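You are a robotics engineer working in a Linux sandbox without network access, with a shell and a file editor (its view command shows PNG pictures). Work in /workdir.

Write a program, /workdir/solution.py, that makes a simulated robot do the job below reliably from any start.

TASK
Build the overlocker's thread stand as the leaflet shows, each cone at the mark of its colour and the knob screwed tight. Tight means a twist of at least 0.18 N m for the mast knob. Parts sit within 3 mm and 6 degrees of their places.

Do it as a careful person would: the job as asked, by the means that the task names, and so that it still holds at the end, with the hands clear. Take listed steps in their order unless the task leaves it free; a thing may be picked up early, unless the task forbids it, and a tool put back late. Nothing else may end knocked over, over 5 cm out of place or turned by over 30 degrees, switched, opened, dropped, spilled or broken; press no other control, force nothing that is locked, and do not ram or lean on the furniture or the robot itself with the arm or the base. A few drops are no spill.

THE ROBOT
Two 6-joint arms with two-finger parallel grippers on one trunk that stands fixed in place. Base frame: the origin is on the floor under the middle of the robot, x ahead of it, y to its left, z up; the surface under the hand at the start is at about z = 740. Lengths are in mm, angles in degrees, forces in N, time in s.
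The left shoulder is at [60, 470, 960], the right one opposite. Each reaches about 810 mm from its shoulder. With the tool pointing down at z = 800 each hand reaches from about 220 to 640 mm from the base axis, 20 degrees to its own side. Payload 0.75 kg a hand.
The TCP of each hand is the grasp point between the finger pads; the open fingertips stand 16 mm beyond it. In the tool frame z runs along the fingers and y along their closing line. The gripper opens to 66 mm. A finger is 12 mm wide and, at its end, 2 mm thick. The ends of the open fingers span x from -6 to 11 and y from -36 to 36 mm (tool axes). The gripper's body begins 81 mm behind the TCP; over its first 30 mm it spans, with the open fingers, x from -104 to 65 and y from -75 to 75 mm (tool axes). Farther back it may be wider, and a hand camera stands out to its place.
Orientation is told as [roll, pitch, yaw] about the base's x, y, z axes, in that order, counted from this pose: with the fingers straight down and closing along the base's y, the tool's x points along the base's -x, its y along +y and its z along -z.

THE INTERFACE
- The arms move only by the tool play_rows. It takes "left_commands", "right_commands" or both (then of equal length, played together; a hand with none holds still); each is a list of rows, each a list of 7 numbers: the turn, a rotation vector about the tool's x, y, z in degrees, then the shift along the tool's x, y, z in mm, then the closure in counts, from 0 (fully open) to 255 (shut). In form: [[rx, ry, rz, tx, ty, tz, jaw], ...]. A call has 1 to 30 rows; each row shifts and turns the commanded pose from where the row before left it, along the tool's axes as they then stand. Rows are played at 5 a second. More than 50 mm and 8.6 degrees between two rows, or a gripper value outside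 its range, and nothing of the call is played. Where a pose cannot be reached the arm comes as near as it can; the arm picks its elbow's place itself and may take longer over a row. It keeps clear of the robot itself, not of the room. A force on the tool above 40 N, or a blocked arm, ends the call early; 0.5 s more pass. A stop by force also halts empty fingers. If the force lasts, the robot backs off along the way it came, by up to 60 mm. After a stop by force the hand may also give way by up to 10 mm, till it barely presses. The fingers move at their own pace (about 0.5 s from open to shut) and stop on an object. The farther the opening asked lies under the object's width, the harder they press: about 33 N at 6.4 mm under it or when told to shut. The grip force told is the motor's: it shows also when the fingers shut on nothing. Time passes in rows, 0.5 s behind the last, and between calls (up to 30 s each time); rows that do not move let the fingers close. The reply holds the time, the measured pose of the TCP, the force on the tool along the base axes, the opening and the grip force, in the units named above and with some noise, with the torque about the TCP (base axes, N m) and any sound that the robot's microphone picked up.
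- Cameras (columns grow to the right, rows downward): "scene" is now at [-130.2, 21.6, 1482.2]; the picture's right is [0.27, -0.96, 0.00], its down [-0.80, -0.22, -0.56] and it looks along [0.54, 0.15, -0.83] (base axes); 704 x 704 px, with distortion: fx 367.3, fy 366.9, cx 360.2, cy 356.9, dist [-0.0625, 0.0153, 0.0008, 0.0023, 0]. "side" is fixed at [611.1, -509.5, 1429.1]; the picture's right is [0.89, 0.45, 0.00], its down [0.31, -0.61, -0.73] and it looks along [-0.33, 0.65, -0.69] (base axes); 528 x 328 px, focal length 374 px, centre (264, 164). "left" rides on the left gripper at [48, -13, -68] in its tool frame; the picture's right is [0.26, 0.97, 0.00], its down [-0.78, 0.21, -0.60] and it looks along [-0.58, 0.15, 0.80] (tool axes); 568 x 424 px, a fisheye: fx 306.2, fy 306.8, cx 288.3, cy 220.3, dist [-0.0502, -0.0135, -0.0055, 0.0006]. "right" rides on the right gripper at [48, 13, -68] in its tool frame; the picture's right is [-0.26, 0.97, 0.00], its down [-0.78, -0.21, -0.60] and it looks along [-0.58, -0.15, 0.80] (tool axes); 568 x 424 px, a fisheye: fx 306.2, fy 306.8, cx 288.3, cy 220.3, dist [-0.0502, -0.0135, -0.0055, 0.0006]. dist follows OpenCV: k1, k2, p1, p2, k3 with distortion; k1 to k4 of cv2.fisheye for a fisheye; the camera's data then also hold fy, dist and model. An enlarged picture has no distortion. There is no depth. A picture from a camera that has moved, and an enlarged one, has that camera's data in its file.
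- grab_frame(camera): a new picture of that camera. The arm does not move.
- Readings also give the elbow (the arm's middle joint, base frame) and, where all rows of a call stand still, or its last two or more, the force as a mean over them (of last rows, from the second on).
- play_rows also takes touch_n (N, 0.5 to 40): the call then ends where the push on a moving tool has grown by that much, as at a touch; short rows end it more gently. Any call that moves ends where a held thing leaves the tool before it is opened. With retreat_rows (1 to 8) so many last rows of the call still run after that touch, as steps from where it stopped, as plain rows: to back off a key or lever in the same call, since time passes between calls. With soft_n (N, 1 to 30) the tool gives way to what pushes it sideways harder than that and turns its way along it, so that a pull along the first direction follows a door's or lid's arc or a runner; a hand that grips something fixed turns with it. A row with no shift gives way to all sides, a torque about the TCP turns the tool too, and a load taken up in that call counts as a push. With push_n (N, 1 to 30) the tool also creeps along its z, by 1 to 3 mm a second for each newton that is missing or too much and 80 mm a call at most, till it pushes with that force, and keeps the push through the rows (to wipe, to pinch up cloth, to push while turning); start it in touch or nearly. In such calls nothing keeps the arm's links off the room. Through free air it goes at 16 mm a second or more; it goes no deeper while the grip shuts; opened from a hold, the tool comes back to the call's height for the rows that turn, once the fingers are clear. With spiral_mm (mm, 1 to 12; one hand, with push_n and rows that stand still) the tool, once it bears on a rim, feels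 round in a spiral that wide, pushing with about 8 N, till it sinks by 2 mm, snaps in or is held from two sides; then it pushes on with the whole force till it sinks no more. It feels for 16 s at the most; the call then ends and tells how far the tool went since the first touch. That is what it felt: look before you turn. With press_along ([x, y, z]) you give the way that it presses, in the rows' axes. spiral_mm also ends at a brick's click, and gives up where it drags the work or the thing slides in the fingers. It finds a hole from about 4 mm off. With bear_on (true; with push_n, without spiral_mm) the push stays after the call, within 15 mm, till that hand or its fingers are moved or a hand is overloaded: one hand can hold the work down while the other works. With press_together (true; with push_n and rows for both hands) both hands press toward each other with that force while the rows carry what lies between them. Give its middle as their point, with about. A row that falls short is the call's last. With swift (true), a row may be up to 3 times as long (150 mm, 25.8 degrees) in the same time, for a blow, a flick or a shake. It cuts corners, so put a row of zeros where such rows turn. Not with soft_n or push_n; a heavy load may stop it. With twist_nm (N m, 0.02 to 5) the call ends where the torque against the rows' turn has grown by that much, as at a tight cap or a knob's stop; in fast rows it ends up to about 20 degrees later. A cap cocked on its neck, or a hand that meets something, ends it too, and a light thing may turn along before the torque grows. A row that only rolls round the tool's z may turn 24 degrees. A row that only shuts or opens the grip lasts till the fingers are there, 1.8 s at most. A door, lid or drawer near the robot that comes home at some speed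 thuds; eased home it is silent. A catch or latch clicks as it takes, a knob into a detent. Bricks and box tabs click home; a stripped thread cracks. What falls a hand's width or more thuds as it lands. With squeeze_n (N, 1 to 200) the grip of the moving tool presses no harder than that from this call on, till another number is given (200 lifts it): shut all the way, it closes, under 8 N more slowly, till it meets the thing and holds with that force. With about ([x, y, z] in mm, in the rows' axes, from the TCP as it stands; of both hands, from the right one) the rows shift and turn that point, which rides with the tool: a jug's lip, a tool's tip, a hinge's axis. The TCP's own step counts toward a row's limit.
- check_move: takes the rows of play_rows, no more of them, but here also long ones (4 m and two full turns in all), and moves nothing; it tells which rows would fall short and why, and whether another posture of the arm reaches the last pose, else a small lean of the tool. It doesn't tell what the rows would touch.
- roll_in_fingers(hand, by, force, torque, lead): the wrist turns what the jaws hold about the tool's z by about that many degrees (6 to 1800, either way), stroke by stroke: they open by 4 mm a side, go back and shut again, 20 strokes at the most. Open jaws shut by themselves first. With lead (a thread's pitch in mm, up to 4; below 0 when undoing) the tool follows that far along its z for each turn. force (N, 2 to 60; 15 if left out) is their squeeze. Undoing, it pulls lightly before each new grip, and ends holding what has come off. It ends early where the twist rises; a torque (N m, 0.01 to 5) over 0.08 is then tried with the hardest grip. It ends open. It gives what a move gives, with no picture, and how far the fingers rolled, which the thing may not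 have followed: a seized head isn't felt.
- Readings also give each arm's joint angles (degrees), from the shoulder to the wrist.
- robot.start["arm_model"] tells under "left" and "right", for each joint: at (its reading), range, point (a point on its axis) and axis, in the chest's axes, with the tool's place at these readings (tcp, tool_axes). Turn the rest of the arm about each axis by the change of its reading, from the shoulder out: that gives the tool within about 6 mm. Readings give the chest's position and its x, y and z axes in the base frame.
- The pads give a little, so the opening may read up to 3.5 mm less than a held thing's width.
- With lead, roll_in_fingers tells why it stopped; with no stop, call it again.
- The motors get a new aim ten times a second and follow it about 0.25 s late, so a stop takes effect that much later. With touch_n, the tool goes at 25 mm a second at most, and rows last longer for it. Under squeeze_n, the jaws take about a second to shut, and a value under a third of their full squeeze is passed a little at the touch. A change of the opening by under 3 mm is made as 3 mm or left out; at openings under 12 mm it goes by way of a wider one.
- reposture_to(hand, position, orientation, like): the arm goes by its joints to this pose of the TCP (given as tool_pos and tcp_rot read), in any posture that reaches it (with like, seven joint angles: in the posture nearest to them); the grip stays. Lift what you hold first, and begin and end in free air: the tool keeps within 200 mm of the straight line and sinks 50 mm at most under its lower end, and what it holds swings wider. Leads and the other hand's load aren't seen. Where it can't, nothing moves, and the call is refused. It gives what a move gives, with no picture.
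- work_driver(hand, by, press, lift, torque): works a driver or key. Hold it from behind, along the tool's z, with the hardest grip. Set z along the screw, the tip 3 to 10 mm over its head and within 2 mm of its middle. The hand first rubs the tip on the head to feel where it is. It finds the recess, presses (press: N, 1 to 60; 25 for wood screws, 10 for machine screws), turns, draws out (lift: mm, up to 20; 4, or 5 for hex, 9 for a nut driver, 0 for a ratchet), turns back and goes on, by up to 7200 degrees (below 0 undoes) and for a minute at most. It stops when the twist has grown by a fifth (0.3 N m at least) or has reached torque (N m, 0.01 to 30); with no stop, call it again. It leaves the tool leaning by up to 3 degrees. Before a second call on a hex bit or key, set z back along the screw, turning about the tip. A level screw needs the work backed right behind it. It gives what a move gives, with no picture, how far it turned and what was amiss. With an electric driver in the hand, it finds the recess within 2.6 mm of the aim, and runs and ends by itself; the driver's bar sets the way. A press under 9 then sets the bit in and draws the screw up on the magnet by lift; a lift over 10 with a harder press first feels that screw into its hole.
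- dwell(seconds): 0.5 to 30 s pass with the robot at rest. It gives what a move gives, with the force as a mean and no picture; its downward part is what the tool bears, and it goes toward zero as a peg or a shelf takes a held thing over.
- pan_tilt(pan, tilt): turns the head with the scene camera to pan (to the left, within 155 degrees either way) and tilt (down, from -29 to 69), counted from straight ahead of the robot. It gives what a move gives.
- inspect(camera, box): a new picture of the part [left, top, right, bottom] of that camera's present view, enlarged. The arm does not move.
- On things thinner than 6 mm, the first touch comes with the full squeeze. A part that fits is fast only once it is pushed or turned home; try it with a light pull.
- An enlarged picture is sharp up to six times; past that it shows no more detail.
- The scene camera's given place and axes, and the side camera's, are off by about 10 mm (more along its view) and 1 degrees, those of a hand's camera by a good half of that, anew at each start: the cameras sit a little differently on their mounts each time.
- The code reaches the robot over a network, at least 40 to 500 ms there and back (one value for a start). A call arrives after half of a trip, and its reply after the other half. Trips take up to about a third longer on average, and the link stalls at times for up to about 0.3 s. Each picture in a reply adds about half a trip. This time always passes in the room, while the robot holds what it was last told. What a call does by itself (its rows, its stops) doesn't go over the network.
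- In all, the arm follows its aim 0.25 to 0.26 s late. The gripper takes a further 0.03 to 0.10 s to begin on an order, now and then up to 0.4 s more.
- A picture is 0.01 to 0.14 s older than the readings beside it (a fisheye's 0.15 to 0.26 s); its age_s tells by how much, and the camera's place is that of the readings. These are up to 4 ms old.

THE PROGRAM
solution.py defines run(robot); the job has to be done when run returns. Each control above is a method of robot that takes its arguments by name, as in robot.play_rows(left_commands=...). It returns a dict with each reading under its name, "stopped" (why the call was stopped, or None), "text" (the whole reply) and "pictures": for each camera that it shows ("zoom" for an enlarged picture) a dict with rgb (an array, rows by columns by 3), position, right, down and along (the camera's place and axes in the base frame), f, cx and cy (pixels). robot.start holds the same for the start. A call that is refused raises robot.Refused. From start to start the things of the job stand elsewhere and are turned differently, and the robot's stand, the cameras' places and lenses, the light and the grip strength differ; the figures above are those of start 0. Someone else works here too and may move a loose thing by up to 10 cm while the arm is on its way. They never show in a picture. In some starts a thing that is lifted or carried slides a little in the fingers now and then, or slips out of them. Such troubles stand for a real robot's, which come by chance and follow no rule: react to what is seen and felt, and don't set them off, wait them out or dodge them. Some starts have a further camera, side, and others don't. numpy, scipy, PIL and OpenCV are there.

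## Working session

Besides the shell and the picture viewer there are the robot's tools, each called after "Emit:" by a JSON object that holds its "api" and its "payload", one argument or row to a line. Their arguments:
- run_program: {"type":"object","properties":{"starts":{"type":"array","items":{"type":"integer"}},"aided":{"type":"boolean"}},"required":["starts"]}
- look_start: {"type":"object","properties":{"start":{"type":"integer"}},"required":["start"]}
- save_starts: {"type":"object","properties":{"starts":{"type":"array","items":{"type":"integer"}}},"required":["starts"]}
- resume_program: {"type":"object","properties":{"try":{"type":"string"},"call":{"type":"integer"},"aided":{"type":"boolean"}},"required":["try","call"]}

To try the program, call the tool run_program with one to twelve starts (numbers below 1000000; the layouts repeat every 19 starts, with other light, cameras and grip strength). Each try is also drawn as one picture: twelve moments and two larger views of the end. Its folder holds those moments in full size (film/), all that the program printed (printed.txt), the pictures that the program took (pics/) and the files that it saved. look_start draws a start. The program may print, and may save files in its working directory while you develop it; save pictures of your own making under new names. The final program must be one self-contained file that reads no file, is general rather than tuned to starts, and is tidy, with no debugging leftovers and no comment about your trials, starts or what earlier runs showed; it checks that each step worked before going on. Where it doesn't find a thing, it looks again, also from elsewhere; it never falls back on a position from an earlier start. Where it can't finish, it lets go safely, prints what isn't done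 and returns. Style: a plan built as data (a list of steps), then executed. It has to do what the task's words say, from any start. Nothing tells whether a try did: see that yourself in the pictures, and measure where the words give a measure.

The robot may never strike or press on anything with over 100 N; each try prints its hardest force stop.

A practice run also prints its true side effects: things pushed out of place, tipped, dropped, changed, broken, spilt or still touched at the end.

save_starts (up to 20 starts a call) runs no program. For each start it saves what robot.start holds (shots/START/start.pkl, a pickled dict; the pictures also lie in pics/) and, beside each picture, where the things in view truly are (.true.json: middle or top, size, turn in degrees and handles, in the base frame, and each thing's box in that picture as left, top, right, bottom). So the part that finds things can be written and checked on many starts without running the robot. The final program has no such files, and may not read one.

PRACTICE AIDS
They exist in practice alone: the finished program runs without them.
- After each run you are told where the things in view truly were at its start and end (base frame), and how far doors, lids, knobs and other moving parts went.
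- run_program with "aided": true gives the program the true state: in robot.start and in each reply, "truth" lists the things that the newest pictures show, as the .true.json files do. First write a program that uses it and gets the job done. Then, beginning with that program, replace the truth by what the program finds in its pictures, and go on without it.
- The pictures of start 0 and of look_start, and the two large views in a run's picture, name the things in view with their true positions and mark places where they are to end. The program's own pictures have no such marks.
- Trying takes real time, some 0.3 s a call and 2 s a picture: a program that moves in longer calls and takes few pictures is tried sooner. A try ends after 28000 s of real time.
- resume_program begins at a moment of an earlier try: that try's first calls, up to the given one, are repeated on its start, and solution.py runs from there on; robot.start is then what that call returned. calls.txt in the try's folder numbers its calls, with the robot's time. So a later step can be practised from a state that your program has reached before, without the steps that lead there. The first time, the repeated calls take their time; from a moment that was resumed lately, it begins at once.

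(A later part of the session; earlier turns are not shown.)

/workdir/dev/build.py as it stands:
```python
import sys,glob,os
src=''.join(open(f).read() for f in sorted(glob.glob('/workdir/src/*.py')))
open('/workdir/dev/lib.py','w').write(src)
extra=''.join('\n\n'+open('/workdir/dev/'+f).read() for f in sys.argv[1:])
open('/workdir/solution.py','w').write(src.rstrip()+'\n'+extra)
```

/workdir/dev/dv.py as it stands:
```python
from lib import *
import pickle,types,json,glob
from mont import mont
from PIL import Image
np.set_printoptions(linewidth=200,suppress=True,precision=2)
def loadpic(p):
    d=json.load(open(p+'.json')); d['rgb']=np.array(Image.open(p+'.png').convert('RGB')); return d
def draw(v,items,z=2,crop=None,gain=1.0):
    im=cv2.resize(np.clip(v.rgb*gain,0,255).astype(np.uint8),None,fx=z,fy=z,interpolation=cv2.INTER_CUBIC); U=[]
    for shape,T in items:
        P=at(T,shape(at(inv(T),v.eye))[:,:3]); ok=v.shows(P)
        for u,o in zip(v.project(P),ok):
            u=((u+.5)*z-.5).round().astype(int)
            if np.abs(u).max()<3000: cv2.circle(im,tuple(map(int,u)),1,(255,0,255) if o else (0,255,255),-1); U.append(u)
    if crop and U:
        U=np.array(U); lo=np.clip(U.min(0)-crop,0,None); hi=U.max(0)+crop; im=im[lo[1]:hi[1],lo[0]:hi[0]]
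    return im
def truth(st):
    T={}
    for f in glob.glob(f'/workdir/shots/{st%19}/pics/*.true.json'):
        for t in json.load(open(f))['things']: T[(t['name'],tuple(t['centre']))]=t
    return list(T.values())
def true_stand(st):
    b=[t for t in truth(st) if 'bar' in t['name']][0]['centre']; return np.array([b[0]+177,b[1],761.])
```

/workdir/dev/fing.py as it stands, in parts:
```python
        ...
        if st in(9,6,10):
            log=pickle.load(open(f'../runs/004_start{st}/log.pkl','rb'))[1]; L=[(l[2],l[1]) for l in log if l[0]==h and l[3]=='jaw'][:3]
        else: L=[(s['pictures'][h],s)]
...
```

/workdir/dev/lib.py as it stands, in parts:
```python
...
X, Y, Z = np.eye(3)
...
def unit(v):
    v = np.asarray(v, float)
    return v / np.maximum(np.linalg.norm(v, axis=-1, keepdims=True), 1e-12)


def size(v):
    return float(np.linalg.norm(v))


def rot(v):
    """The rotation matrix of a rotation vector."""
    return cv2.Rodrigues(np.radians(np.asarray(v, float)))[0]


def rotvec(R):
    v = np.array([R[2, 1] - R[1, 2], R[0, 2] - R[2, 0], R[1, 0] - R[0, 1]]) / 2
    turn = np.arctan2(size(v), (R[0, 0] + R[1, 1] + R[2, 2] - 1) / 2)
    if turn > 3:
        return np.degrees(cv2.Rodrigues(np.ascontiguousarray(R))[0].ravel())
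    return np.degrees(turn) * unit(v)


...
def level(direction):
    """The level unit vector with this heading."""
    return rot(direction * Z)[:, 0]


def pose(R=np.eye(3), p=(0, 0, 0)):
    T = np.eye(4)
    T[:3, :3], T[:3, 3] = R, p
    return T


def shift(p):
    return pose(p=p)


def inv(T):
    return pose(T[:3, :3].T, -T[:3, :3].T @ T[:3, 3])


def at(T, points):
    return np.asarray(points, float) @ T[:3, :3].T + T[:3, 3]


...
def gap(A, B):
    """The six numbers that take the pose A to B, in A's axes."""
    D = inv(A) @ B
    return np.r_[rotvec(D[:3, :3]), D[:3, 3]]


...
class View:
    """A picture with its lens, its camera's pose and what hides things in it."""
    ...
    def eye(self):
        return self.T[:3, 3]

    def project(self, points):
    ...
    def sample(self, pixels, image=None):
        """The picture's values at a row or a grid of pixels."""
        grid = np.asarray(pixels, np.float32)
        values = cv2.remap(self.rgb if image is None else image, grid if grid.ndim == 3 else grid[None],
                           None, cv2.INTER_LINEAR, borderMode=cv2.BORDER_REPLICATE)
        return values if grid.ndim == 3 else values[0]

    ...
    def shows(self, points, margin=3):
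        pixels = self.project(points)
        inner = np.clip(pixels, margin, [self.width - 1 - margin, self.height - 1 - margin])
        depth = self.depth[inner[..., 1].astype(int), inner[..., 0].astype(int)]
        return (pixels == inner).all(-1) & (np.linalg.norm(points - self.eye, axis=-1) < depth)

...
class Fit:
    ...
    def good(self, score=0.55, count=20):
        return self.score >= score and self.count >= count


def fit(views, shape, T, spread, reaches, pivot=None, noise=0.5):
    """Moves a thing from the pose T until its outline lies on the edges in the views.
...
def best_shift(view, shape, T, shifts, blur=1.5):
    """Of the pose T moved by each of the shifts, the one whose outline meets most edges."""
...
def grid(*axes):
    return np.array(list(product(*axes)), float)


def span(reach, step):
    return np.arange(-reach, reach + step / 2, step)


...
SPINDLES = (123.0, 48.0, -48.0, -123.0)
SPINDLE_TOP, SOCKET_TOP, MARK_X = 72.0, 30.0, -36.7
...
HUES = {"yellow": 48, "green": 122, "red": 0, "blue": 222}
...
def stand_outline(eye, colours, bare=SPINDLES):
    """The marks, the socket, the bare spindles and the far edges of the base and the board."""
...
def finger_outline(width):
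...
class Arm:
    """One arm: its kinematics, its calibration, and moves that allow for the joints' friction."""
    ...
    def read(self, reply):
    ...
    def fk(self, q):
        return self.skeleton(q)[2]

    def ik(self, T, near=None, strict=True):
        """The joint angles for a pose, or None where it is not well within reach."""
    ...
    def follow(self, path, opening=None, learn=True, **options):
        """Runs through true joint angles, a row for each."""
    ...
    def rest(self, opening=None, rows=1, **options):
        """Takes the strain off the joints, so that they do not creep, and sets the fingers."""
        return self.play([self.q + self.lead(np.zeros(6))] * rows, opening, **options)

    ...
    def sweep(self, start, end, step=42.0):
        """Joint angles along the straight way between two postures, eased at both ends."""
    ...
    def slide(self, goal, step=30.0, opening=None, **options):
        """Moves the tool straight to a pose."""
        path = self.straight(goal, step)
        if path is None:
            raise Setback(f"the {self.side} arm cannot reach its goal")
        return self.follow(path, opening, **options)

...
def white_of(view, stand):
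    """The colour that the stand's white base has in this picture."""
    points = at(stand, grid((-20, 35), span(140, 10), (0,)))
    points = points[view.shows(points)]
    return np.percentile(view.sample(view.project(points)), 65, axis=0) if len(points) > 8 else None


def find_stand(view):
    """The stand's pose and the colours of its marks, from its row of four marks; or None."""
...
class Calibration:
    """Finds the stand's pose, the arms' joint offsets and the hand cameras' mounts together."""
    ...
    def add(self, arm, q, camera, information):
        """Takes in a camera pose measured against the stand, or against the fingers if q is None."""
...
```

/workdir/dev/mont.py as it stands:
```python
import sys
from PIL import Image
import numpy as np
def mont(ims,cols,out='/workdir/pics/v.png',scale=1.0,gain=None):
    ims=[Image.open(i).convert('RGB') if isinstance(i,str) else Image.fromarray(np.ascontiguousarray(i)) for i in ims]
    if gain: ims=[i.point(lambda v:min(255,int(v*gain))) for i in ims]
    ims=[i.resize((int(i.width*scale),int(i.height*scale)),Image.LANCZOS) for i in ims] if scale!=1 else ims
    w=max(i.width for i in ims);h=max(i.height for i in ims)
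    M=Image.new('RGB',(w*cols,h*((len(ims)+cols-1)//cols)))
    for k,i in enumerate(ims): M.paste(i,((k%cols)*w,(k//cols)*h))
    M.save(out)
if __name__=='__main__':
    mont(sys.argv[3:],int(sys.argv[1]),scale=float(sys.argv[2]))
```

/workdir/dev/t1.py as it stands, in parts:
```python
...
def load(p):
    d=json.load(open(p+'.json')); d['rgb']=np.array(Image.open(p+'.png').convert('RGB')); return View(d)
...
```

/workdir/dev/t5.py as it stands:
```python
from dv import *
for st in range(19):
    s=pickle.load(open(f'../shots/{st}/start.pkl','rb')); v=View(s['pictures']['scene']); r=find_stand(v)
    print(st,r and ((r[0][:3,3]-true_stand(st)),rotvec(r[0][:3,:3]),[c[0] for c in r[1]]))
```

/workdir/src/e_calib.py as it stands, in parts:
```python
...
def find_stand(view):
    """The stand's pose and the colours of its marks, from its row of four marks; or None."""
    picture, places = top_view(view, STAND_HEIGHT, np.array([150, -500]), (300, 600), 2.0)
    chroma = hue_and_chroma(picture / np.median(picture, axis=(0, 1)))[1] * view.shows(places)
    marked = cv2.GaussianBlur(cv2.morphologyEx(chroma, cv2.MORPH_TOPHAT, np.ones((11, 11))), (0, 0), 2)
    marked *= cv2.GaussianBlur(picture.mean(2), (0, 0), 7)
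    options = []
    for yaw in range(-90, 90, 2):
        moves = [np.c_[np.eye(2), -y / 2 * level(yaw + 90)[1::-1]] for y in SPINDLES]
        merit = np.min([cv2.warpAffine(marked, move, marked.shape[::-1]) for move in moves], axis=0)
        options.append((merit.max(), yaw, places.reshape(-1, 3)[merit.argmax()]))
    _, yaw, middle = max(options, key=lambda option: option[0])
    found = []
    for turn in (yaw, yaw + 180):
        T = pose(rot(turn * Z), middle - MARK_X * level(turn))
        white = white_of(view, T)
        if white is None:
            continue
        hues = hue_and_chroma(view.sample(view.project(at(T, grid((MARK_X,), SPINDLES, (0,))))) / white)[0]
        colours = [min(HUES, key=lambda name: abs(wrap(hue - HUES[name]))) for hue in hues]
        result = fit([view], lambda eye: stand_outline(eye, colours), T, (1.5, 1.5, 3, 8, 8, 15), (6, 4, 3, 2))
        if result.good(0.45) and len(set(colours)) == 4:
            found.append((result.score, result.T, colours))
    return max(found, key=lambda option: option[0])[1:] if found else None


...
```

View /workdir/pics/v.png

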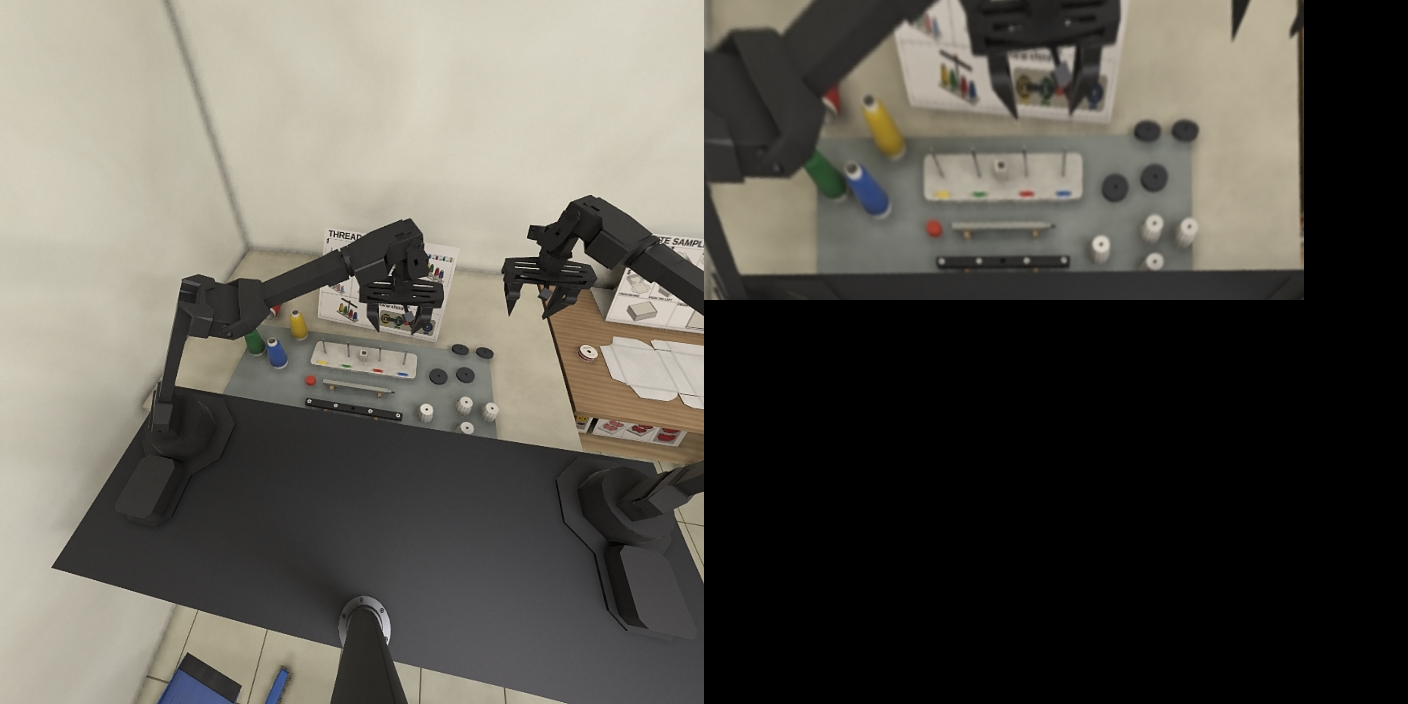

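```bash
cd /workdir/dev; cat > t7.py <<'E'
from dv import *
import time
for st in (6,9,10):
    s,log,fr=pickle.load(open(f'../runs/004_start{st}/log.pkl','rb'))
    rb=types.SimpleNamespace(start=s); arms=[Arm(rb,'left'),Arm(rb,'right')]
    head=View([l for l in log if l[3]=='head'][0][2]); r=find_stand(head)
    print(st,r and (r[0][:3,3]-true_stand(st)))
    colours=list(HUES); cal=Calibration(arms,r[0] if r else shift(true_stand(st)+10))
    ims=[]
    for arm in arms:
        for h,rep,pic,tag in log:
            if h==arm.side and tag=='jaw':
                arm.read(rep); v=View(pic,arm.mount); sh=lambda eye: finger_outline(arm.width)
                T=best_shift(v,sh,np.eye(4),grid(span(12,1.5),span(12,1.5),span(16,2)))
                f=fit([v],sh,T,(.6,.6,.6,4,4,4),(5,3,2,2),pivot=v.T)
                cam=inv(f.T)@v.T
                print(h,round(arm.width),round(f.score,2),f.count,gap(arm.told_mount,cam))
                if f.good(.6,30) and arm.width>15: cal.add(arm,None,cam,f.information)
    for h,rep,pic,tag in log:
        if tag=='cal':
            arm=arms[h=='right']; arm.read(rep); v=View(pic,arm.T@arm.mount); t=time.time()
            sh=lambda eye: stand_outline(eye,colours)
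            T=cal.stand
            T=best_shift(v,sh,T,grid(span(24,2),span(24,2),(0,)),3)
            f=fit([v],sh,T,(2,2,3,8,8,8),(14,9,6,4,2,2),pivot=v.T)
            pre=gap(cal.stand,f.T)
            if f.good(): cal.add(arm,arm.q,inv(f.T)@v.T,f.information)
            print(h,round(f.score,2),f.count,pre,'post',gap(cal.stand,arm.T@arm.mount@inv(v.T)@f.T),round(time.time()-t,1))
    print(cal.stand[:3,3]-true_stand(st),rotvec(cal.stand[:3,:3]))
    for a in arms: print(a.offsets,gap(a.told_mount,a.mount))
E
python3 t7.py
```

```text
6 [ 2.55 28.37  2.38]
left 66 1.0 50 [-0.    0.13 -0.18  2.73  0.45 -9.34]
left 43 0.98 50 [-0.12  0.19 -0.25  2.64  0.28 -9.21]
left 22 1.0 50 [ -0.18   0.2   -0.35   2.68   0.4  -10.06]
left 0 0.48 50 [-0.33  0.18 -0.21  2.77 -3.25  6.26]
right 66 0.88 50 [-0.3  -0.41 -0.75  0.5   4.47  1.89]
right 43 1.0 50 [-0.39 -0.76 -0.81  1.1   4.32  2.04]
right 22 0.86 50 [-0.32 -0.78 -0.86  1.19  4.58  1.29]
right 0 0.42 50 [-0.66 -0.66 -1.    0.56  0.63 14.19]
left 0.92 244 [  1.36   1.35  -2.96  -5.74 -21.52   1.78] post [ 0.02  0.02  0.   -0.01  0.    0.01] 0.1
left 0.88 184 [-0.42 -0.15 -0.14 -0.2  -0.28  1.48] post [-0.26  0.02 -0.1  -0.05 -0.12  1.02] 0.1
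left 0.91 190 [-0.13  0.07 -0.13 -0.85 -0.6   0.55] post [ 0.04  0.02 -0.08 -0.15 -0.11  0.46] 0.1
left 0.91 183 [-0.01  0.34  0.17 -0.85  1.93 -0.3 ] post [ 0.06  0.19  0.1  -0.15  0.52 -0.07] 0.1
left 0.95 229 [ 0.11 -0.17  0.01 -0.13  0.08 -0.97] post [ 0.1  -0.18  0.03  0.09  0.17 -0.57] 0.1
left 0.93 255 [ 0.03 -0.01  0.1   0.55  0.11  0.58] post [0.03 0.   0.05 0.31 0.04 0.39] 0.1
left 0.85 288 [-0.   -0.18 -0.07  0.47  0.13  0.37] post [-0.01 -0.15 -0.05  0.38  0.11  0.29] 0.1
left 0.63 247 [ 0.05  0.25 -0.16  0.03  0.21  0.01] post [ 0.02  0.22 -0.15  0.06  0.06  0.  ] 0.1
left 0.54 262 [ 0.1   1.21 -0.02 -4.82 -0.9   5.33] post [ 0.1   1.21 -0.02 -4.82 -0.9   5.33] 0.1
right 0.19 250 [  1.42   0.96   1.13 -26.1   -8.93  10.62] post [  1.42   0.96   1.13 -26.1   -8.93  10.62] 0.1
right 0.37 59 [ 1.55  0.4  -1.13 28.12 24.91  8.13] post [ 1.55  0.4  -1.13 28.12 24.91  8.13] 0.0
right 0.73 261 [  2.15  -0.02   0.76 -15.27  14.23  12.73] post [ 0.06 -0.09  0.01  0.06  0.36 -0.14] 0.1
[ 7.25 -1.87  5.37] [ 0.    0.   -0.27]
[ 0.09  0.1  -0.85  0.41 -0.9   1.79] [-0.06 -0.16 -0.21  3.28  0.3  -9.4 ]
[-0.59 -0.2  -0.29 -1.99  1.59  2.04] [-0.26 -0.55 -0.8   0.77  4.54  1.84]
9 [ 4.41 -9.1  10.87]
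left 66 1.0 50 [-0.28  0.28  0.37  2.34 -1.98 -2.88]
left 43 0.96 50 [-0.32  0.31  0.3   2.27 -2.04 -2.71]
left 22 0.96 50 [-0.44  0.28  0.3   2.35 -2.12 -2.99]
left 0 0.42 50 [ -0.51   0.3    0.35   2.39  -0.25 -20.99]
right 66 1.0 50 [-0.22 -0.06  0.08 -5.75 -0.06  1.8 ]
right 43 1.0 50 [-0.29 -0.1   0.1  -5.68 -0.2   1.91]
right 22 0.98 50 [-0.43 -0.18  0.24 -5.55 -0.34  1.85]
right 0 0.38 50 [-0.22 -0.06  0.35 -6.07 -2.15 11.68]
left 0.95 275 [-2.05 -0.82  1.09 -1.99 -1.17  3.12] post [-0.01 -0.01 -0.    0.   -0.01 -0.  ] 0.1
left 0.9 176 [-0.43 -0.43 -0.09 -0.07  0.38  1.29] post [-0.2  -0.07 -0.04  0.04  0.17  0.81] 0.1
left 0.88 206 [-0.05  0.19 -0.07 -0.64 -0.77  0.82] post [ 0.09  0.07 -0.04 -0.14 -0.16  0.61] 0.1
left 0.89 176 [-0.07  0.37  0.01 -0.16 -0.13  0.46] post [-0.02  0.28  0.01 -0.11 -0.08  0.31] 0.1
left 0.93 226 [ 0.32  0.5  -0.05  2.   -1.77 -1.53] post [ 0.25  0.36  0.08  0.65 -0.86 -1.59] 0.1
left 0.88 243 [ 0.12  0.23 -0.15 -0.37  0.17  0.44] post [ 0.08  0.11 -0.04 -0.16  0.19  0.31] 0.1
left 0.83 283 [ -2.12  -3.37  -0.1   18.31 -10.79  18.52] post [ -2.1   -3.36  -0.1   18.18 -10.64  18.41] 0.1
left 0.62 240 [-0.04  0.29 -0.07 -0.45 -0.6   0.77] post [-0.05  0.29 -0.07 -0.47 -0.42  0.65] 0.1
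left 0.61 252 [ 0.03  0.28 -0.05  0.16 -1.69  1.33] post [ 0.03  0.29 -0.04  0.1  -0.9   0.78] 0.1
right 0.86 262 [ 4.66  4.16 -5.62  7.41 -1.26  8.75] post [ 0.07  0.08  0.08 -0.12 -0.05  0.03] 0.1
right 0.92 231 [ 0.24  0.61  0.46 -3.87  1.78 -1.67] post [ 0.05  0.12  0.08 -0.47  0.02  0.14] 0.1
right 0.7 251 [ 0.11 -0.16 -0.04 -0.44  1.11 -1.73] post [ 0.11 -0.2  -0.04  0.17  0.58 -0.51] 0.1
[-4.44 -0.58  5.62] [0.   0.   0.19]
[ 0.34  0.17 -0.72 -1.04  2.43 -0.58] [-0.46  0.41  0.33  2.32 -2.34 -2.83]
[ 1.45  0.55 -0.4  -4.91  1.67 -3.04] [-0.47 -0.18  0.13 -5.47 -0.43  1.79]
10 None
left 66 0.92 50 [-0.2   0.28  0.35 -1.76  8.28  3.45]
left 43 0.98 50 [-0.32  0.3   0.28 -1.8   8.17  3.48]
left 22 0.98 50 [-0.36  0.46  0.28 -2.05  8.38  2.59]
left 0 0.4 50 [-0.47  0.29  0.48 -1.88  8.26  0.88]
right 66 0.98 50 [-0.07 -0.26  0.48 -3.63  0.77 -1.87]
right 43 0.94 50 [ 0.01 -0.46  0.51 -3.26  0.86 -1.73]
right 22 0.98 50 [-0.02 -0.45  0.53 -3.32  1.01 -2.58]
right 0 0.52 50 [-0.05 -0.46  0.78 -3.32 -2.97 16.3 ]
left 0.93 249 [ -0.36   1.93  -4.27 -14.91  -8.7    2.43] post [-0.    0.02 -0.   -0.02 -0.01  0.01] 0.1
left 0.83 158 [-0.55 -0.16 -0.22 -1.91 -0.47  1.73] post [-0.26 -0.02 -0.14 -0.14 -0.12  1.06] 0.1
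left 0.89 186 [ 0.5   0.25 -0.06 -0.77  0.02  0.96] post [ 0.19  0.09 -0.04 -0.23 -0.13  0.65] 0.1
left 0.9 162 [-0.26  0.07 -0.02  0.28 -0.48 -0.17] post [-0.2   0.06 -0.06  0.17 -0.26 -0.14] 0.1
left 0.9 204 [-0.21  0.14 -0.05 -0.74 -0.25 -0.63] post [-0.13  0.03 -0.02 -0.15 -0.31 -0.09] 0.1
left 0.88 273 [ 0.27 -0.01  0.06  0.    0.44 -0.09] post [ 0.19 -0.01  0.02  0.02  0.25 -0.04] 0.1
left 0.8 287 [ 0.1  -0.11  0.04  0.38  0.29 -0.02] post [ 0.07 -0.09  0.03  0.31  0.18  0.02] 0.1
left 0.67 247 [-0.06  0.22 -0.18  0.14 -0.79  0.65] post [-0.07  0.22 -0.16 -0.05 -0.52  0.53] 0.1
left 0.72 257 [ 0.02  0.6   0.06 -0.72 -0.95  1.14] post [ 0.01  0.59  0.05 -0.63 -0.5   0.83] 0.1
right 0.68 253 [ 1.57  1.76 -1.99 -7.79 -0.2   1.68] post [ 0.1  -0.02  0.06 -0.03  0.09 -0.03] 0.1
right 0.95 160 [ 0.55 -0.23  0.35 -1.13  1.77 -0.04] post [ 0.16 -0.17  0.02 -0.    0.01  0.03] 0.1
right 0.61 252 [-0.12  0.01 -0.02 -1.18  1.24  0.02] post [-0.12 -0.05 -0.08 -0.18  0.26 -0.04] 0.1
[1.95 0.05 4.28] [ 0.    0.   -0.04]
[ 0.58 -0.21  0.07 -1.45 -0.78  5.  ] [-0.6   0.38  0.27 -1.91  7.66  3.35]
[ 0.3   0.3  -0.57 -1.92  0.69 -0.86] [-0.09 -0.5   0.48 -3.16  0.74 -2.04]
```

```bash
cd /workdir/dev; cat > t8.py <<'E'
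from dv import *
import lib
s=pickle.load(open(f'../shots/10/start.pkl','rb')); v=View(s['pictures']['scene'])
of=lib.fit
def f2(views,shape,T,*a,**k):
    r=of(views,shape,T,*a,**k); print(T[:3,3],rotvec(T[:3,:3]),'->',r.T[:3,3],r.score,r.count, shape.__closure__[0].cell_contents); return r
lib.fit=f2
print(lib.find_stand(v))
T=shift(true_stand(10)); print(white_of(v,T)); print(v.sample(v.project(at(T,grid((MARK_X,),SPINDLES,(0,))))))
E
python3 t8.py; cat bagn.py
```

```text
[ 468.  -536.7  761. ] [  0.   0. -90.] -> [ 465.36 -535.5   758.7 ] 0.5358649789029536 237 ['yellow', 'yellow', 'yellow', 'yellow']
[ 468.  -463.3  761. ] [ 0.  0. 90.] -> [ 463.53 -459.09  761.47] 0.4345991561181435 237 ['yellow', 'yellow', 'yellow', 'yellow']
None
[166.69 160.57 147.62]
[[182.8  173.16 150.06]
 [175.93 175.51 156.99]
 [185.54 159.99 147.57]
 [166.99 167.42 168.23]]
import numpy as np
def ba_step(res,g,K,n,scale,npri=0,dim=6,damp=1e-4):
    """res(j,g,x)->residuals; last npri are priors (not robustified)"""
    k=len(K); H=np.eye(k+dim*n)*damp; b=np.zeros(k+dim*n); allr=[]
    for j in range(n):
        r=res(j,g,np.zeros(dim)); Jm=[(res(j,dict(g,**{a:g[a]+.01}),np.zeros(dim))-r)/.01 for a in K]+[(res(j,g,e*.01)-r)/.01 for e in np.eye(dim)]
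        Jm=np.array(Jm).T; w=1/(1+(r/scale)**2)
        if npri: w[-npri:]=1
        ix=np.r_[:k,k+dim*j:k+dim*j+dim]; H[np.ix_(ix,ix)]+=Jm.T@(Jm*w[:,None]); b[ix]-=Jm.T@(w*r); allr.append(r[r!=0])
    x=np.linalg.solve(H,b)
    for a,d in zip(K,x): g[a]+=d
    return x[k:].reshape(n,dim),np.median(np.abs(np.concatenate(allr)))
```

```bash
cd /workdir; python3 - <<'E'
import re
p='src/e_calib.py'; s=open(p).read()
old=s[s.index("    options = []\n    for yaw in range(-90, 90, 2):"):s.index("    _, yaw, middle = max(")]
new='''    gaps = np.convolve(SPINDLES, [0.5, 0.5], "valid")
    options = []
    for yaw in range(-90, 90, 2):
        moved = [cv2.warpAffine(marked, np.c_[np.eye(2), -y / 2 * level(yaw + 90)[1::-1]], marked.shape[::-1])
                 for y in (*SPINDLES, *gaps)]
        merit = np.min(moved[:4], axis=0) - np.max(moved[4:], axis=0)
        options.append((merit.max(), yaw, places.reshape(-1, 3)[merit.argmax()]))
'''
s=s.replace(old,new); open(p,'w').write(s)
E
cd dev; python3 build.py; python3 t5.py
cat > explore4.py <<'E'
import pickle, time
LOG=[]
def tool(p, yaw=0, tilt=0):
    return pose(rot(yaw*Z)@rot(-tilt*Y)@rot(180*Y), p)
def run(robot):
    arms=L,R=[Arm(robot,'left'),Arm(robot,'right')]
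    def go(arm,T,opening=None):
        q=arm.ik(T,arm.joints)
        if q is None: print('unreach',T[:3,3].round()); return False
        st=arm.follow(arm.sweep(arm.joints,q),opening,learn=False)
        if st: print(st)
        arm.rest()
        return True
    def view(arm,box=None):
        pic=robot.inspect(camera=arm.side,box=box)['pictures']['zoom'] if box is not None else robot.grab_frame(camera=arm.side)['pictures'][arm.side]
        v=View(pic); v.T=arm.T@arm.mount@inv(arm.fk(arm.q)@arm.told_mount)@v.told; v.pic=pic
        return v
    def boxof(v,c,r):
        u=v.project(c); h=v.f[0]*r/size(c-v.eye); h=max(h,24)
        u=np.clip(u,h+1,[v.width-h-1,v.height-h-1])
        return [int(u[0]-h),int(u[1]-h),int(u[0]+h),int(u[1]+h)]
    truth={}
    for t in robot.start['truth']: truth[(t['name'],tuple(t['centre']))]=t
    seen,colours=find_stand(View(robot.start['pictures']['scene']))
    cal=Calibration(arms,seen)
    for arm in arms:
        for w in (66,40):
            arm.rest(w,3); v=view(arm); v.T=arm.mount; sh=lambda eye: finger_outline(arm.width)
            T=best_shift(v,sh,np.eye(4),grid(span(12,1.5),span(12,1.5),span(16,2)))
            f=fit([v],sh,T,(.6,.6,.6,4,4,4),(5,3,2,2),pivot=v.T)
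            if f.good(.6,30): cal.add(arm,None,inv(f.T)@v.T,f.information)
    go(R,tool([330,-330,1050],0),66)
    S=cal.stand[:3,3].copy()
    sh=lambda eye: stand_outline(eye,colours)
    for k,(p,yaw,tilt) in enumerate([((0,0,170),0,0),((0,60,160),60,0),((0,-30,150),-90,0),((-30,-40,140),-40,25),((-20,0,170),-60,-15),((-20,-20,150),-130,10)]):
        if not go(L,tool(S+p,yaw,tilt),66): continue
        v=view(L); T=cal.stand
        if k==0: T=best_shift(v,sh,T,grid(span(36,2),span(36,2),(0,)),3)
        f=fit([v],sh,T,(2,2,3,8,8,8),(14,9,6,4,2,2) if k<2 else (6,4,2,2),pivot=v.T)
        if f.good(): cal.add(L,L.q,inv(f.T)@v.T,f.information)
        LOG.append(('stand',L.q,v.pic,None))
        v.T=L.T@L.mount
        for c,r in (((0,0,20),75),((0,100 if k%2 else -100,30),75)):
            c=at(cal.stand,c)
            if v.shows(c[None])[0]: LOG.append(('standzoom',L.q,view(L,boxof(v,c,r)).pic,None))
    S=cal.stand[:3,3].copy(); B=[t for t in truth.values() if 'bar' in t['name']][0]['centre']; off=S-[B[0]+177,B[1],761]
    print('off',off.round(1))
    def study(name,pred,views,r,d=(0,0,0)):
        t=[t for t in truth.values() if name in t['name'] and pred(t)][0]; c=np.array(t['centre'])+off+d
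        for yaw,tilt,dist in views:
            T=tool([0,0,0],yaw,tilt); cam=T@L.mount
            T=shift(c-dist*cam[:3,2]-cam[:3,3])@T
            T[2,3]=max(T[2,3],890)
            if go(L,T):
                v=view(L); LOG.append((name,L.q,view(L,boxof(v,c,r)).pic,t)); LOG.append(('wide',L.q,v.pic,t))
    study('knob',lambda t:1,[(0,0,230),(90,30,260),(-60,-20,200)],30)
    study('blue',lambda t:1,[(0,0,230),(-60,-20,220),(-90,30,280)],70)
    study('green',lambda t:1,[(60,0,230),(100,30,280),(0,-10,230)],70)
    study('mast',lambda t:1,[(0,-20,200),(-90,0,230)],45,(0,-80,0))
    study('mast',lambda t:1,[(0,-20,200),(-90,20,230)],45,(0,80,0))
    study('bar',lambda t:1,[(0,-25,200),(-90,0,230),(-140,0,230)],75)
    study('bar',lambda t:1,[(-90,0,230)],60,(0,100,0))
    study('insert',lambda t:t['centre'][1]>-50 and t['centre'][0]>250,[(-60,0,230),(-60,30,280),(-100,-10,200)],40)
    study('pad',lambda t:t['centre'][1]>-50 and t['centre'][0]<400,[(-60,0,230),(-60,30,280),(-100,-10,200)],40)
    # controller
    ctl=[]
    rng=np.random.default_rng(0)
    for k in range(6):
        G=tool(S+[0,(123,48,-48,-123,48,-123)[k],130],(-20,-30,-40,-45,30,-70)[k],(0,0,5,15,0,15)[k])
        if not go(L,shift(rng.normal(0,12,3))@G): continue
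        for G in (G,shift(rng.normal(0,1.5,3))@G):
            for i in range(5):
                L.slide(G); e=L.T[:3,3]-G[:3,3]; ctl.append((k,i,e,L.joints-L.ik(G,L.joints),L.ahead.copy(),L.behind.copy(),L.force,L.reply['time']))
            L.rest(rows=3); ctl.append((k,9,L.T[:3,3]-G[:3,3],L.joints-L.ik(G,L.joints),L.ahead.copy(),L.behind.copy(),L.force,L.reply['time']))
    # touch the board
    touch=[]
    for p in ((-90,-150,0),(-100,240-0,0))[:1]:
        p=S+(-85,-160,0)
        go(L,tool(p+90*Z,-45),0); L.slide(tool(p+25*Z,-45),15)
        for z in range(20,-22,-3):
            L.slide(tool(p+z*Z,-45),learn=False); touch.append((z,L.T[:3,3]-p,L.force))
        L.slide(tool(p+90*Z,-45))
    # gripper shape
    eye=View(robot.start['pictures']['scene']).eye
    for w,roll in ((66,0),(66,90),(20,180),(20,-90)):
        p=np.array([300,250,1010.]); d=unit(p-[0,0,0]+80*Z-eye); z=unit(-Z-(-Z@d)*d)
        T=pose(np.c_[d,np.cross(z,d),z]@rot((180+roll)*Z),p)
        if roll==180: T=pose(T[:3,:3]@rot(-25*Z),p)
        if go(L,T,w):
            L.rest(w,3)
            hv=View(robot.grab_frame(camera='scene')['pictures']['scene'])
            LOG.append(('grip',L.q,robot.inspect(camera='scene',box=boxof(hv,at(L.T,(0,0,-80)),150))['pictures']['zoom'],(L.width,hv.told)))
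    go(L,tool([250,620,1080],20))
    hv=View(robot.grab_frame(camera='scene')['pictures']['scene'])
    for d in ((-60,0,0),(-30,380,20),(-30,-300,0)):
        LOG.append(('head',None,robot.inspect(camera='scene',box=boxof(hv,S+d,260))['pictures']['zoom'],hv.told))
    pickle.dump(dict(start=robot.start,log=LOG,ctl=ctl,touch=touch,x=cal.x,stand=cal.stand,offsets=L.offsets,mount=L.mount,sightings=[s[1:] for s in cal.sightings]),open('log.pkl','wb'))
E
python3 build.py explore4.py
```

```text
0 (array([6.8 , 4.17, 8.65]), array([-0.62, -0.11,  0.3 ]), ['y', 'g', 'r', 'b'])
1 (array([ -1.14,   1.59, -11.17]), array([ 0.31,  1.15, -0.25]), ['y', 'g', 'r', 'b'])
2 (array([-3.95,  7.91,  2.9 ]), array([ 0.47,  1.06, -0.67]), ['y', 'g', 'r', 'b'])
3 (array([  8.67,  -6.2 , -19.35]), array([-0.94,  0.62,  0.11]), ['y', 'g', 'r', 'b'])
4 (array([ -4.58,  -7.29, -11.94]), array([ 0.22,  1.94, -0.83]), ['y', 'g', 'r', 'b'])
5 (array([  9.76, -11.63,  18.47]), array([-0.78, -0.56, -0.48]), ['y', 'g', 'r', 'b'])
6 (array([ 2.11, 28.26,  2.45]), array([0.56, 0.63, 0.98]), ['y', 'g', 'r', 'b'])
7 (array([-2.78,  0.27, 16.07]), array([ 0.13,  0.15, -0.49]), ['y', 'g', 'r', 'b'])
8 (array([-2.26,  1.52,  1.91]), array([-0.78,  1.06, -0.15]), ['y', 'g', 'r', 'b'])
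9 (array([ 3.1 , -9.17, 10.98]), array([ 0.3 ,  0.2 , -0.06]), ['y', 'g', 'r', 'b'])
10 (array([ -0.35,  -2.15, -14.67]), array([-0.41,  1.17,  0.28]), ['y', 'g', 'r', 'b'])
11 (array([ 10.27, -10.  ,  -9.98]), array([-0.72,  0.5 , -0.34]), ['y', 'g', 'r', 'b'])
12 (array([ 8.52, 15.52, -4.32]), array([-0.25,  0.77,  0.33]), ['y', 'g', 'r', 'b'])
13 (array([27.87, 14.27,  6.62]), array([-0.61, -0.64, -0.33]), ['y', 'g', 'r', 'b'])
14 (array([15.92,  9.59, -5.78]), array([0.3 , 0.98, 0.32]), ['y', 'g', 'r', 'b'])
15 (array([  5.34, -11.97, -19.13]), array([-0.72,  0.91, -0.56]), ['y', 'g', 'r', 'b'])
16 (array([  1.84, -18.54,  10.28]), array([-1.56,  0.19, -0.85]), ['y', 'g', 'r', 'b'])
17 (array([ 7.9 , -1.07, -0.58]), array([ 0.74,  1.05, -1.04]), ['y', 'g', 'r', 'b'])
18 (array([ -6.09,   5.17, -11.92]), array([-0.37,  1.54,  0.18]), ['y', 'g', 'r', 'b'])
```

Emit:
{"api": "run_program", "payload": {
  "starts": [0],
  "aided": true
}}

```text
start 0: the program ran to its end; ended at 283 s after 246 calls; force stops 1, the hardest at 40 N; side effects: none; picture: runs/005_start0/film.png
truly, at the start (base frame, mm): foam pad middle [462.0, -30.0, 753.0], turned -90.0 degrees; centring insert middle [292.0, -10.0, 769.0], turned -90.0 degrees; yellow overlock cone middle [442.0, 445.0, 801.0], turned -90.0 degrees; foam pad middle [483.0, -140.0, 753.0], turned 6.0 degrees; centring insert middle [414.0, -202.0, 765.0], turned -104.0 degrees; green overlock cone middle [355.0, 675.0, 764.0], turned 173.0 degrees; foam pad middle [375.0, -30.0, 753.0], turned -90.0 degrees; centring insert middle [217.0, -10.0, 769.0], turned -90.0 degrees; red overlock cone middle [446.0, 583.0, 801.0], turned 79.0 degrees; foam pad middle [375.0, -120.0, 753.0],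 turned -90.0 degrees; centring insert middle [280.0, -139.0, 769.0], turned -130.0 degrees; blue overlock cone middle [347.0, 445.0, 801.0], turned -90.0 degrees; square mast middle [302.0, 204.0, 765.0], turned 177.0 degrees; thread guide bar middle [230.0, 205.0, 765.0], turned -90.0 degrees; mast knob middle [309.0, 374.0, 759.0], turned 54.0 degrees; thread stand base middle [407.0, 205.0, 791.0], turned -90.0 degrees
truly, at the end (base frame, mm): foam pad middle [462.0, -30.0, 753.0], turned -90.0 degrees; centring insert middle [292.0, -10.0, 769.0], turned -90.0 degrees; yellow overlock cone middle [442.0, 445.0, 801.0], turned -90.0 degrees; foam pad middle [483.0, -140.0, 753.0], turned 6.0 degrees; centring insert middle [414.0, -202.0, 765.0], turned -104.0 degrees; green overlock cone middle [355.0, 675.0, 764.0], turned 173.0 degrees; foam pad middle [375.0, -30.0, 753.0], turned -90.0 degrees; centring insert middle [217.0, -10.0, 769.0], turned -90.0 degrees; red overlock cone middle [446.0, 583.0, 801.0], turned 79.0 degrees; foam pad middle [375.0, -120.0, 753.0], turned -90.0 degrees; centring insert middle [280.0, -139.0, 769.0], turned -130.0 degrees; blue overlock cone middle [347.0, 445.0, 801.0], turned -90.0 degrees; square mast middle [302.0, 204.0, 765.0], turned 176.0 degrees; thread guide bar middle [230.0, 205.0, 765.0], turned -90.0 degrees; mast knob middle [309.0, 374.0, 759.0], turned 54.0 degrees; ribbon reel middle [567.0, -510.0, 749.0], turned -75.0 degrees
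off [0.5 1.3 2.8]
unreach [339. 594. 890.]
unreach [419. 517. 890.]
unreach [ 300.  250. 1010.]
```

```bash
cd /workdir/dev; grep -n -i "stop" ../runs/005_start0/calls.txt | head; sed -n 1,3p ../runs/005_start0/calls.txt | cut -c1-300; cat > t9.py <<'E'
from dv import *
D=pickle.load(open('../runs/005_start0/log.pkl','rb'))
print(D['offsets'],D['stand'][:3,3])
for k,i,e,dq,a,b,f,t in D['ctl']: print(k,i,e.round(1),dq,'|',a[:3],b[:3],t) if k in (0,1,3) else (print(k,i,e.round(1),end='') or (i==9 and print()))
for t in D['touch']: print(t[0],t[1].round(1),t[2])
print([l[0] for l in D['log']])
E
python3 t9.py
```

```text
1 1.9 s play_rows
2 2.0 s grab_frame
3 3.4 s play_rows
[-0.15  0.29 -0.31 -0.6   0.82  3.12] [407.48 206.32 763.76]
0 0 [-0.  -1.  -0.3] [ 0.04  0.09 -0.07  0.23 -0.02 -0.12] | [0.12 1.   0.49] [-0.12 -1.   -0.45] 142.3
0 1 [-0.2 -0.2 -0.3] [-0.06  0.06 -0.03  0.22  0.07 -0.02] | [0.12 1.   0.49] [-0.12 -1.04 -0.45] 143.4
0 2 [ 0.5  0.7 -0.4] [-0.07  0.06 -0.01 -0.12 -0.05 -0.05] | [0.12 1.   0.49] [-0.12 -1.04 -0.45] 144.4
0 3 [-0.2 -0.7 -0.1] [-0.05  0.02 -0.01  0.34 -0.    0.04] | [0.12 1.   0.49] [-0.12 -1.04 -0.45] 145.5
0 4 [-0.   0.8 -0.4] [-0.01 -0.02  0.11 -0.24 -0.09  0.08] | [0.12 1.   0.49] [-0.12 -1.04 -0.45] 146.5
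0 9 [-0.   0.7 -0.4] [-0.04 -0.01  0.1  -0.12 -0.09 -0.02] | [0.12 1.   0.49] [-0.12 -1.04 -0.45] 147.8
0 0 [ 0.1  0.  -0. ] [-0.11 -0.04  0.06  0.22 -0.12  0.14] | [0.19 1.   0.49] [-0.12 -1.04 -0.48] 148.8
0 1 [0.4 0.  0.6] [ 0.13  0.01 -0.14 -0.36  0.13  0.08] | [0.11 1.   0.49] [-0.12 -1.04 -0.48] 150.0
0 2 [ 0.1  0.1 -0.3] [-0.02  0.04  0.01 -0.01 -0.05 -0.06] | [0.11 1.   0.48] [-0.11 -1.04 -0.48] 151.1
0 3 [-0.7  0.5 -0.3] [-0.08  0.01  0.05  0.1   0.14 -0.17] | [0.11 1.   0.48] [-0.11 -1.04 -0.48] 152.1
0 4 [-0.1  0.1  0.3] [-0.01  0.01 -0.08 -0.01  0.17 -0.04] | [0.11 1.   0.48] [-0.11 -1.04 -0.48] 153.2
0 9 [ 0.1 -0.1  0.4] [ 0.01 -0.01 -0.07 -0.01  0.08 -0.03] | [0.11 1.   0.48] [-0.11 -1.04 -0.48] 154.4
1 0 [-0.8  0.2 -3.5] [-0.05  0.52 -0.04  0.19  0.13  0.24] | [0.14 1.   0.51] [-0.11 -1.35 -0.48] 157.8
1 1 [-0.1 -0.1 -0.4] [ 0.17 -0.03  0.13 -0.36 -0.21  0.32] | [0.14 1.   0.51] [-0.11 -1.33 -0.48] 158.8
1 2 [ 1.1 -2.7  2. ] [ 0.2   0.01 -0.43  0.1   0.03  0.04] | [0.13 1.   0.51] [-0.23 -1.33 -0.23] 159.9
1 3 [-0.5  0.5 -0.7] [-0.07  0.01  0.14  0.09 -0.04 -0.13] | [0.13 1.   0.43] [-0.19 -1.33 -0.23] 160.9
1 4 [-0.3 -0.9  0.1] [ 0.23 -0.03  0.03 -0.25 -0.1   0.33] | [0.13 1.   0.43] [-0.19 -1.33 -0.24] 162.0
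1 9 [ 0.  -1.7  0.3] [ 0.25 -0.05  0.01 -0.13 -0.27  0.4 ] | [0.13 1.   0.43] [-0.19 -1.33 -0.24] 163.2
1 0 [-0.9  0.5 -0.9] [ 0.02  0.03  0.14 -0.03  0.03  0.12] | [0.13 1.   0.34] [-0.19 -1.35 -0.24] 164.3
1 1 [-0.6  0.2 -0.4] [ 0.03 -0.01  0.09 -0.03  0.02  0.13] | [0.13 1.   0.34] [-0.19 -1.35 -0.29] 165.3
1 2 [-0.5  0.1 -0.4] [-0.02 -0.04  0.13  0.1  -0.09 -0.48] | [0.13 1.   0.34] [-0.19 -1.35 -0.37] 166.4
1 3 [-0.2 -0.1 -0.3] [-0.01 -0.04  0.13  0.09 -0.18 -0.18] | [0.13 1.   0.34] [-0.19 -1.35 -0.45] 167.4
1 4 [1.1 0.2 0.5] [-0.05  0.04 -0.17 -0.14  0.03  0.31] | [0.13 1.   0.34] [-0.19 -1.35 -0.35] 168.5
1 9 [ 1.  -0.2  0.6] [-0.04  0.05 -0.22 -0.03  0.06  0.26] | [0.13 1.   0.34] [-0.19 -1.35 -0.35] 169.8
2 0 [-0.5  1.2 -3.1]2 1 [0.5 0.3 0. ]2 2 [-0.6 -0.4 -0.2]2 3 [ 0.5  0.2 -0.5]2 4 [ 0.7 -0.2 -0. ]2 9 [ 0.7 -0.4  0.1]
2 0 [0.5 0.1 0.5]2 1 [0.2 0.  0.3]2 2 [0.  0.2 0.2]2 3 [-0.3 -0.   0.1]2 4 [-0.1  0.1  0.2]2 9 [0.6 0.2 0.3]
3 0 [-0.   1.3 -1.9] [-0.04  0.26 -0.15 -0.17  0.46  0.07] | [0.2  0.72 0.43] [-0.16 -1.58 -0.23] 188.9
3 1 [-0.5 -0.2 -1.9] [ 0.06  0.24 -0.06 -0.02  0.09 -0.11] | [0.2  0.72 0.47] [-0.16 -1.72 -0.23] 189.9
3 2 [ 0.1 -0.6 -0.9] [ 0.12  0.08  0.08 -0.28 -0.29  0.39] | [0.2  0.72 0.47] [-0.16 -1.77 -0.23] 191.0
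3 3 [-0.3  0.2 -0.8] [ 0.09  0.03  0.11 -0.26 -0.07  0.35] | [0.15 0.72 0.47] [-0.21 -1.79 -0.23] 192.0
3 4 [ 0.8  1.  -0. ] [-0.09 -0.01  0.01 -0.15  0.06 -0.37] | [0.15 0.72 0.47] [-0.16 -1.79 -0.24] 193.1
3 9 [ 1.2  1.2 -0. ] [-0.08 -0.04  0.09 -0.34 -0.08 -0.44] | [0.15 0.72 0.47] [-0.16 -1.79 -0.24] 194.3
3 0 [-0.1  0.8 -2.4] [-0.01  0.21  0.09 -0.13 -0.02  0.28] | [0.15 0.6  0.47] [-0.16 -1.79 -0.29] 195.4
3 1 [ 0.1 -0.9  1.6] [-0.04 -0.01 -0.32  0.3   0.29 -0.5 ] | [0.15 0.6  0.47] [-0.16 -1.78 -0.1 ] 196.4
3 2 [0.2 1.2 0.1] [-0.02  0.01 -0.08 -0.28  0.34  0.06] | [0.15 0.6  0.52] [-0.16 -1.78 -0.1 ] 197.5
3 3 [-0.2  1.  -0.4] [-0.13  0.01  0.01  0.23  0.25 -0.26] | [0.15 0.6  0.51] [-0.16 -1.78 -0.1 ] 198.6
3 4 [1.3 0.9 0.1] [-0.09 -0.05  0.08 -0.29 -0.16  0.11] | [0.2  0.6  0.51] [-0.16 -1.78 -0.1 ] 199.6
3 9 [1.1 0.6 0.3] [-0.09 -0.05  0.04 -0.17 -0.12  0.03] | [0.2  0.6  0.51] [-0.16 -1.78 -0.1 ] 200.9
4 0 [ 0.9 -1.2  2.3]4 1 [-1.8 -0.5 -0.1]4 2 [ 0.8 -1.8 -0.3]4 3 [-0.6 -0.3 -0.3]4 4 [-0.5 -0.3 -0.2]4 9 [-0.4 -0.7 -0.1]
4 0 [-1.8  0.8  0.2]4 1 [-1.6  0.3 -0.2]4 2 [-0.1 -0.9 -0.4]4 3 [ 0.  -0.3 -0. ]4 4 [ 0.  -0.2  0.1]4 9 [-0.2 -0.6 -0.1]
5 0 [ 1.2  1.2 -0.5]5 1 [ 1.1  1.  -0.3]5 2 [ 0.6  0.6 -0.4]5 3 [ 0.2  0.2 -0.2]5 4 [ 0.4 -0.2 -0.9]5 9 [ 0.6  0.1 -0.9]
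5 0 [ 0.3 -0.6  0.5]5 1 [ 1.3  1.1 -0. ]5 2 [0.2 0.1 0.4]5 3 [ 0.1 -0.   0.4]5 4 [ 0.1 -0.   0.3]5 9 [0.4 0.2 0.7]
20 [ 0.9 -0.1 20. ] [ 1.3 -2.5  5.4]
17 [ 0.5  1.2 15.5] [-2.9  6.   4.9]
14 [ 1.2  0.1 13.5] [ 1.  -1.   5.1]
11 [ 0.9  0.1 11.2] [ 1.6 -2.   4.2]
8 [0.4 1.1 6.7] [-0.5  0.4  4.6]
5 [0.5 0.9 4.4] [-0.5  1.2  5.4]
2 [-0.1  1.4  1.3] [-1.3  0.3  8.4]
-1 [0.  1.3 1.3] [-4.5  5.8 11.2]
-4 [0.4 0.9 1.4] [-5.9  7.9 14.7]
-7 [0.6 0.5 1.3] [-4.5  7.5 19.1]
-10 [0.7 0.4 1.3] [-7.3 11.3 23.1]
-13 [0.7 0.4 1.3] [-11.1  18.7  26.6]
-16 [2.2 0.8 1.3] [ 3.3 -2.7  0.1]
-19 [ 2.  -0.3  1.3] [-1.4  5.4 35.3]
['stand', 'standzoom', 'standzoom', 'stand', 'standzoom', 'standzoom', 'stand', 'standzoom', 'standzoom', 'stand', 'standzoom', 'standzoom', 'stand', 'standzoom', 'standzoom', 'stand', 'standzoom', 'knob', 'wide', 'knob', 'wide', 'knob', 'wide', 'blue', 'wide', 'blue', 'wide', 'blue', 'wide', 'green', 'wide', 'mast', 'wide', 'mast', 'wide', 'mast', 'wide', 'mast', 'wide', 'bar', 'wide', 'bar', 'wide', 'bar', 'wide', 'bar', 'wide', 'insert', 'wide', 'insert', 'wide', 'insert', 'wide', 'pad', 'wide', 'pad', 'wide', 'pad', 'wide', 'grip', 'grip', 'grip', 'head', 'head', 'head']
```

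View /workdir/runs/005_start0/film.png

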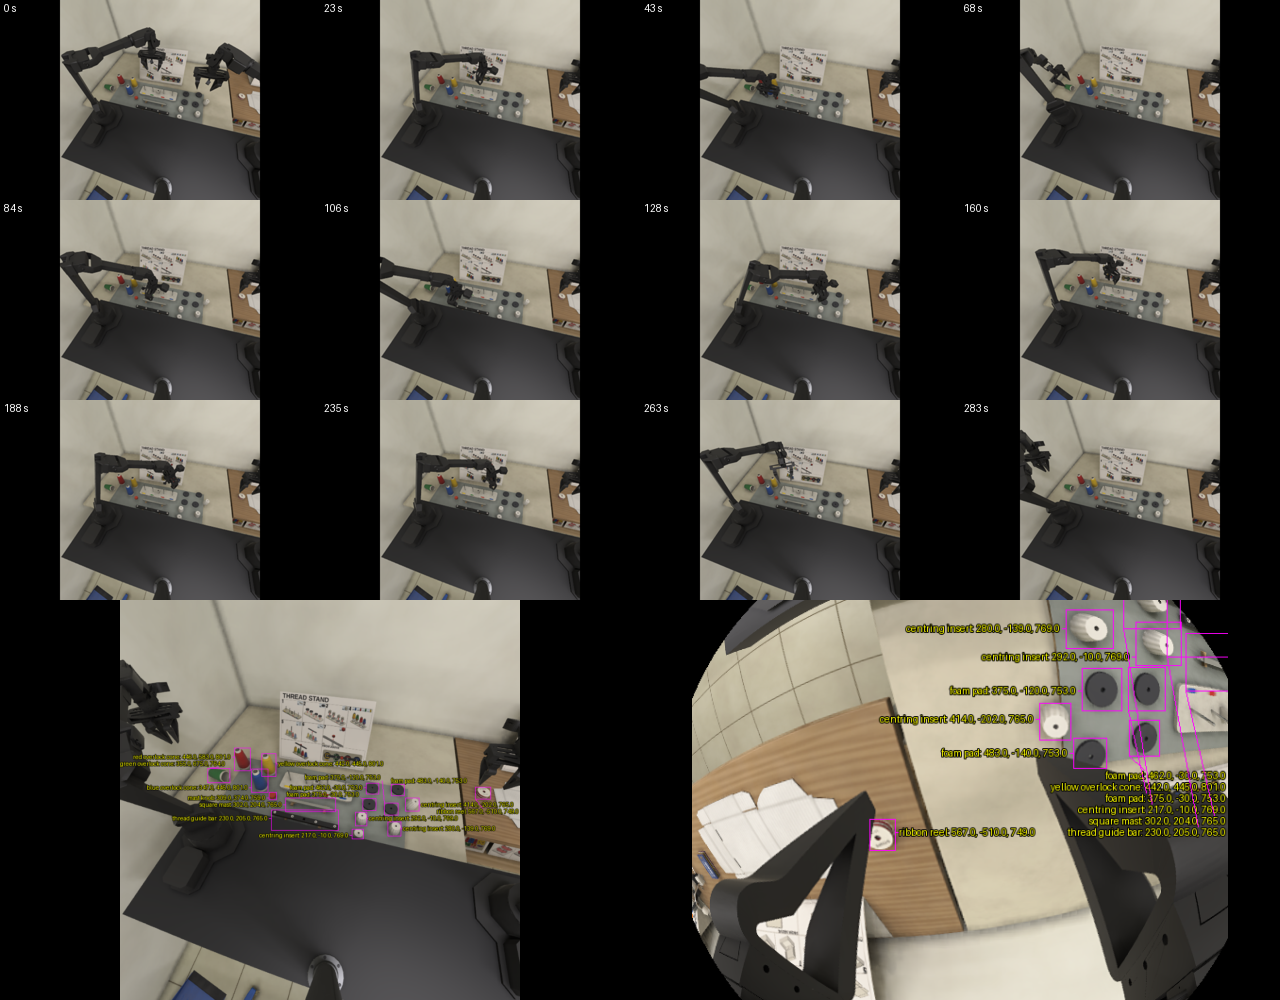

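```bash
cd /workdir/dev; cat > t9.py <<'E'
from dv import *
D=pickle.load(open('../runs/005_start0/log.pkl','rb'))
g=lambda n:[l[2]['rgb'] for l in D['log'] if l[0]==n]
mont(g('knob')+g('insert')+g('pad')+g('blue'),4,scale=0.7,gain=1.3)
mont(g('mast')+g('bar')+g('green')+[g('standzoom')[i] for i in (6,7,8)],4,scale=0.7,gain=1.3,out='/workdir/pics/w.png')
E
python3 t9.py
```

```text
(no output)
```

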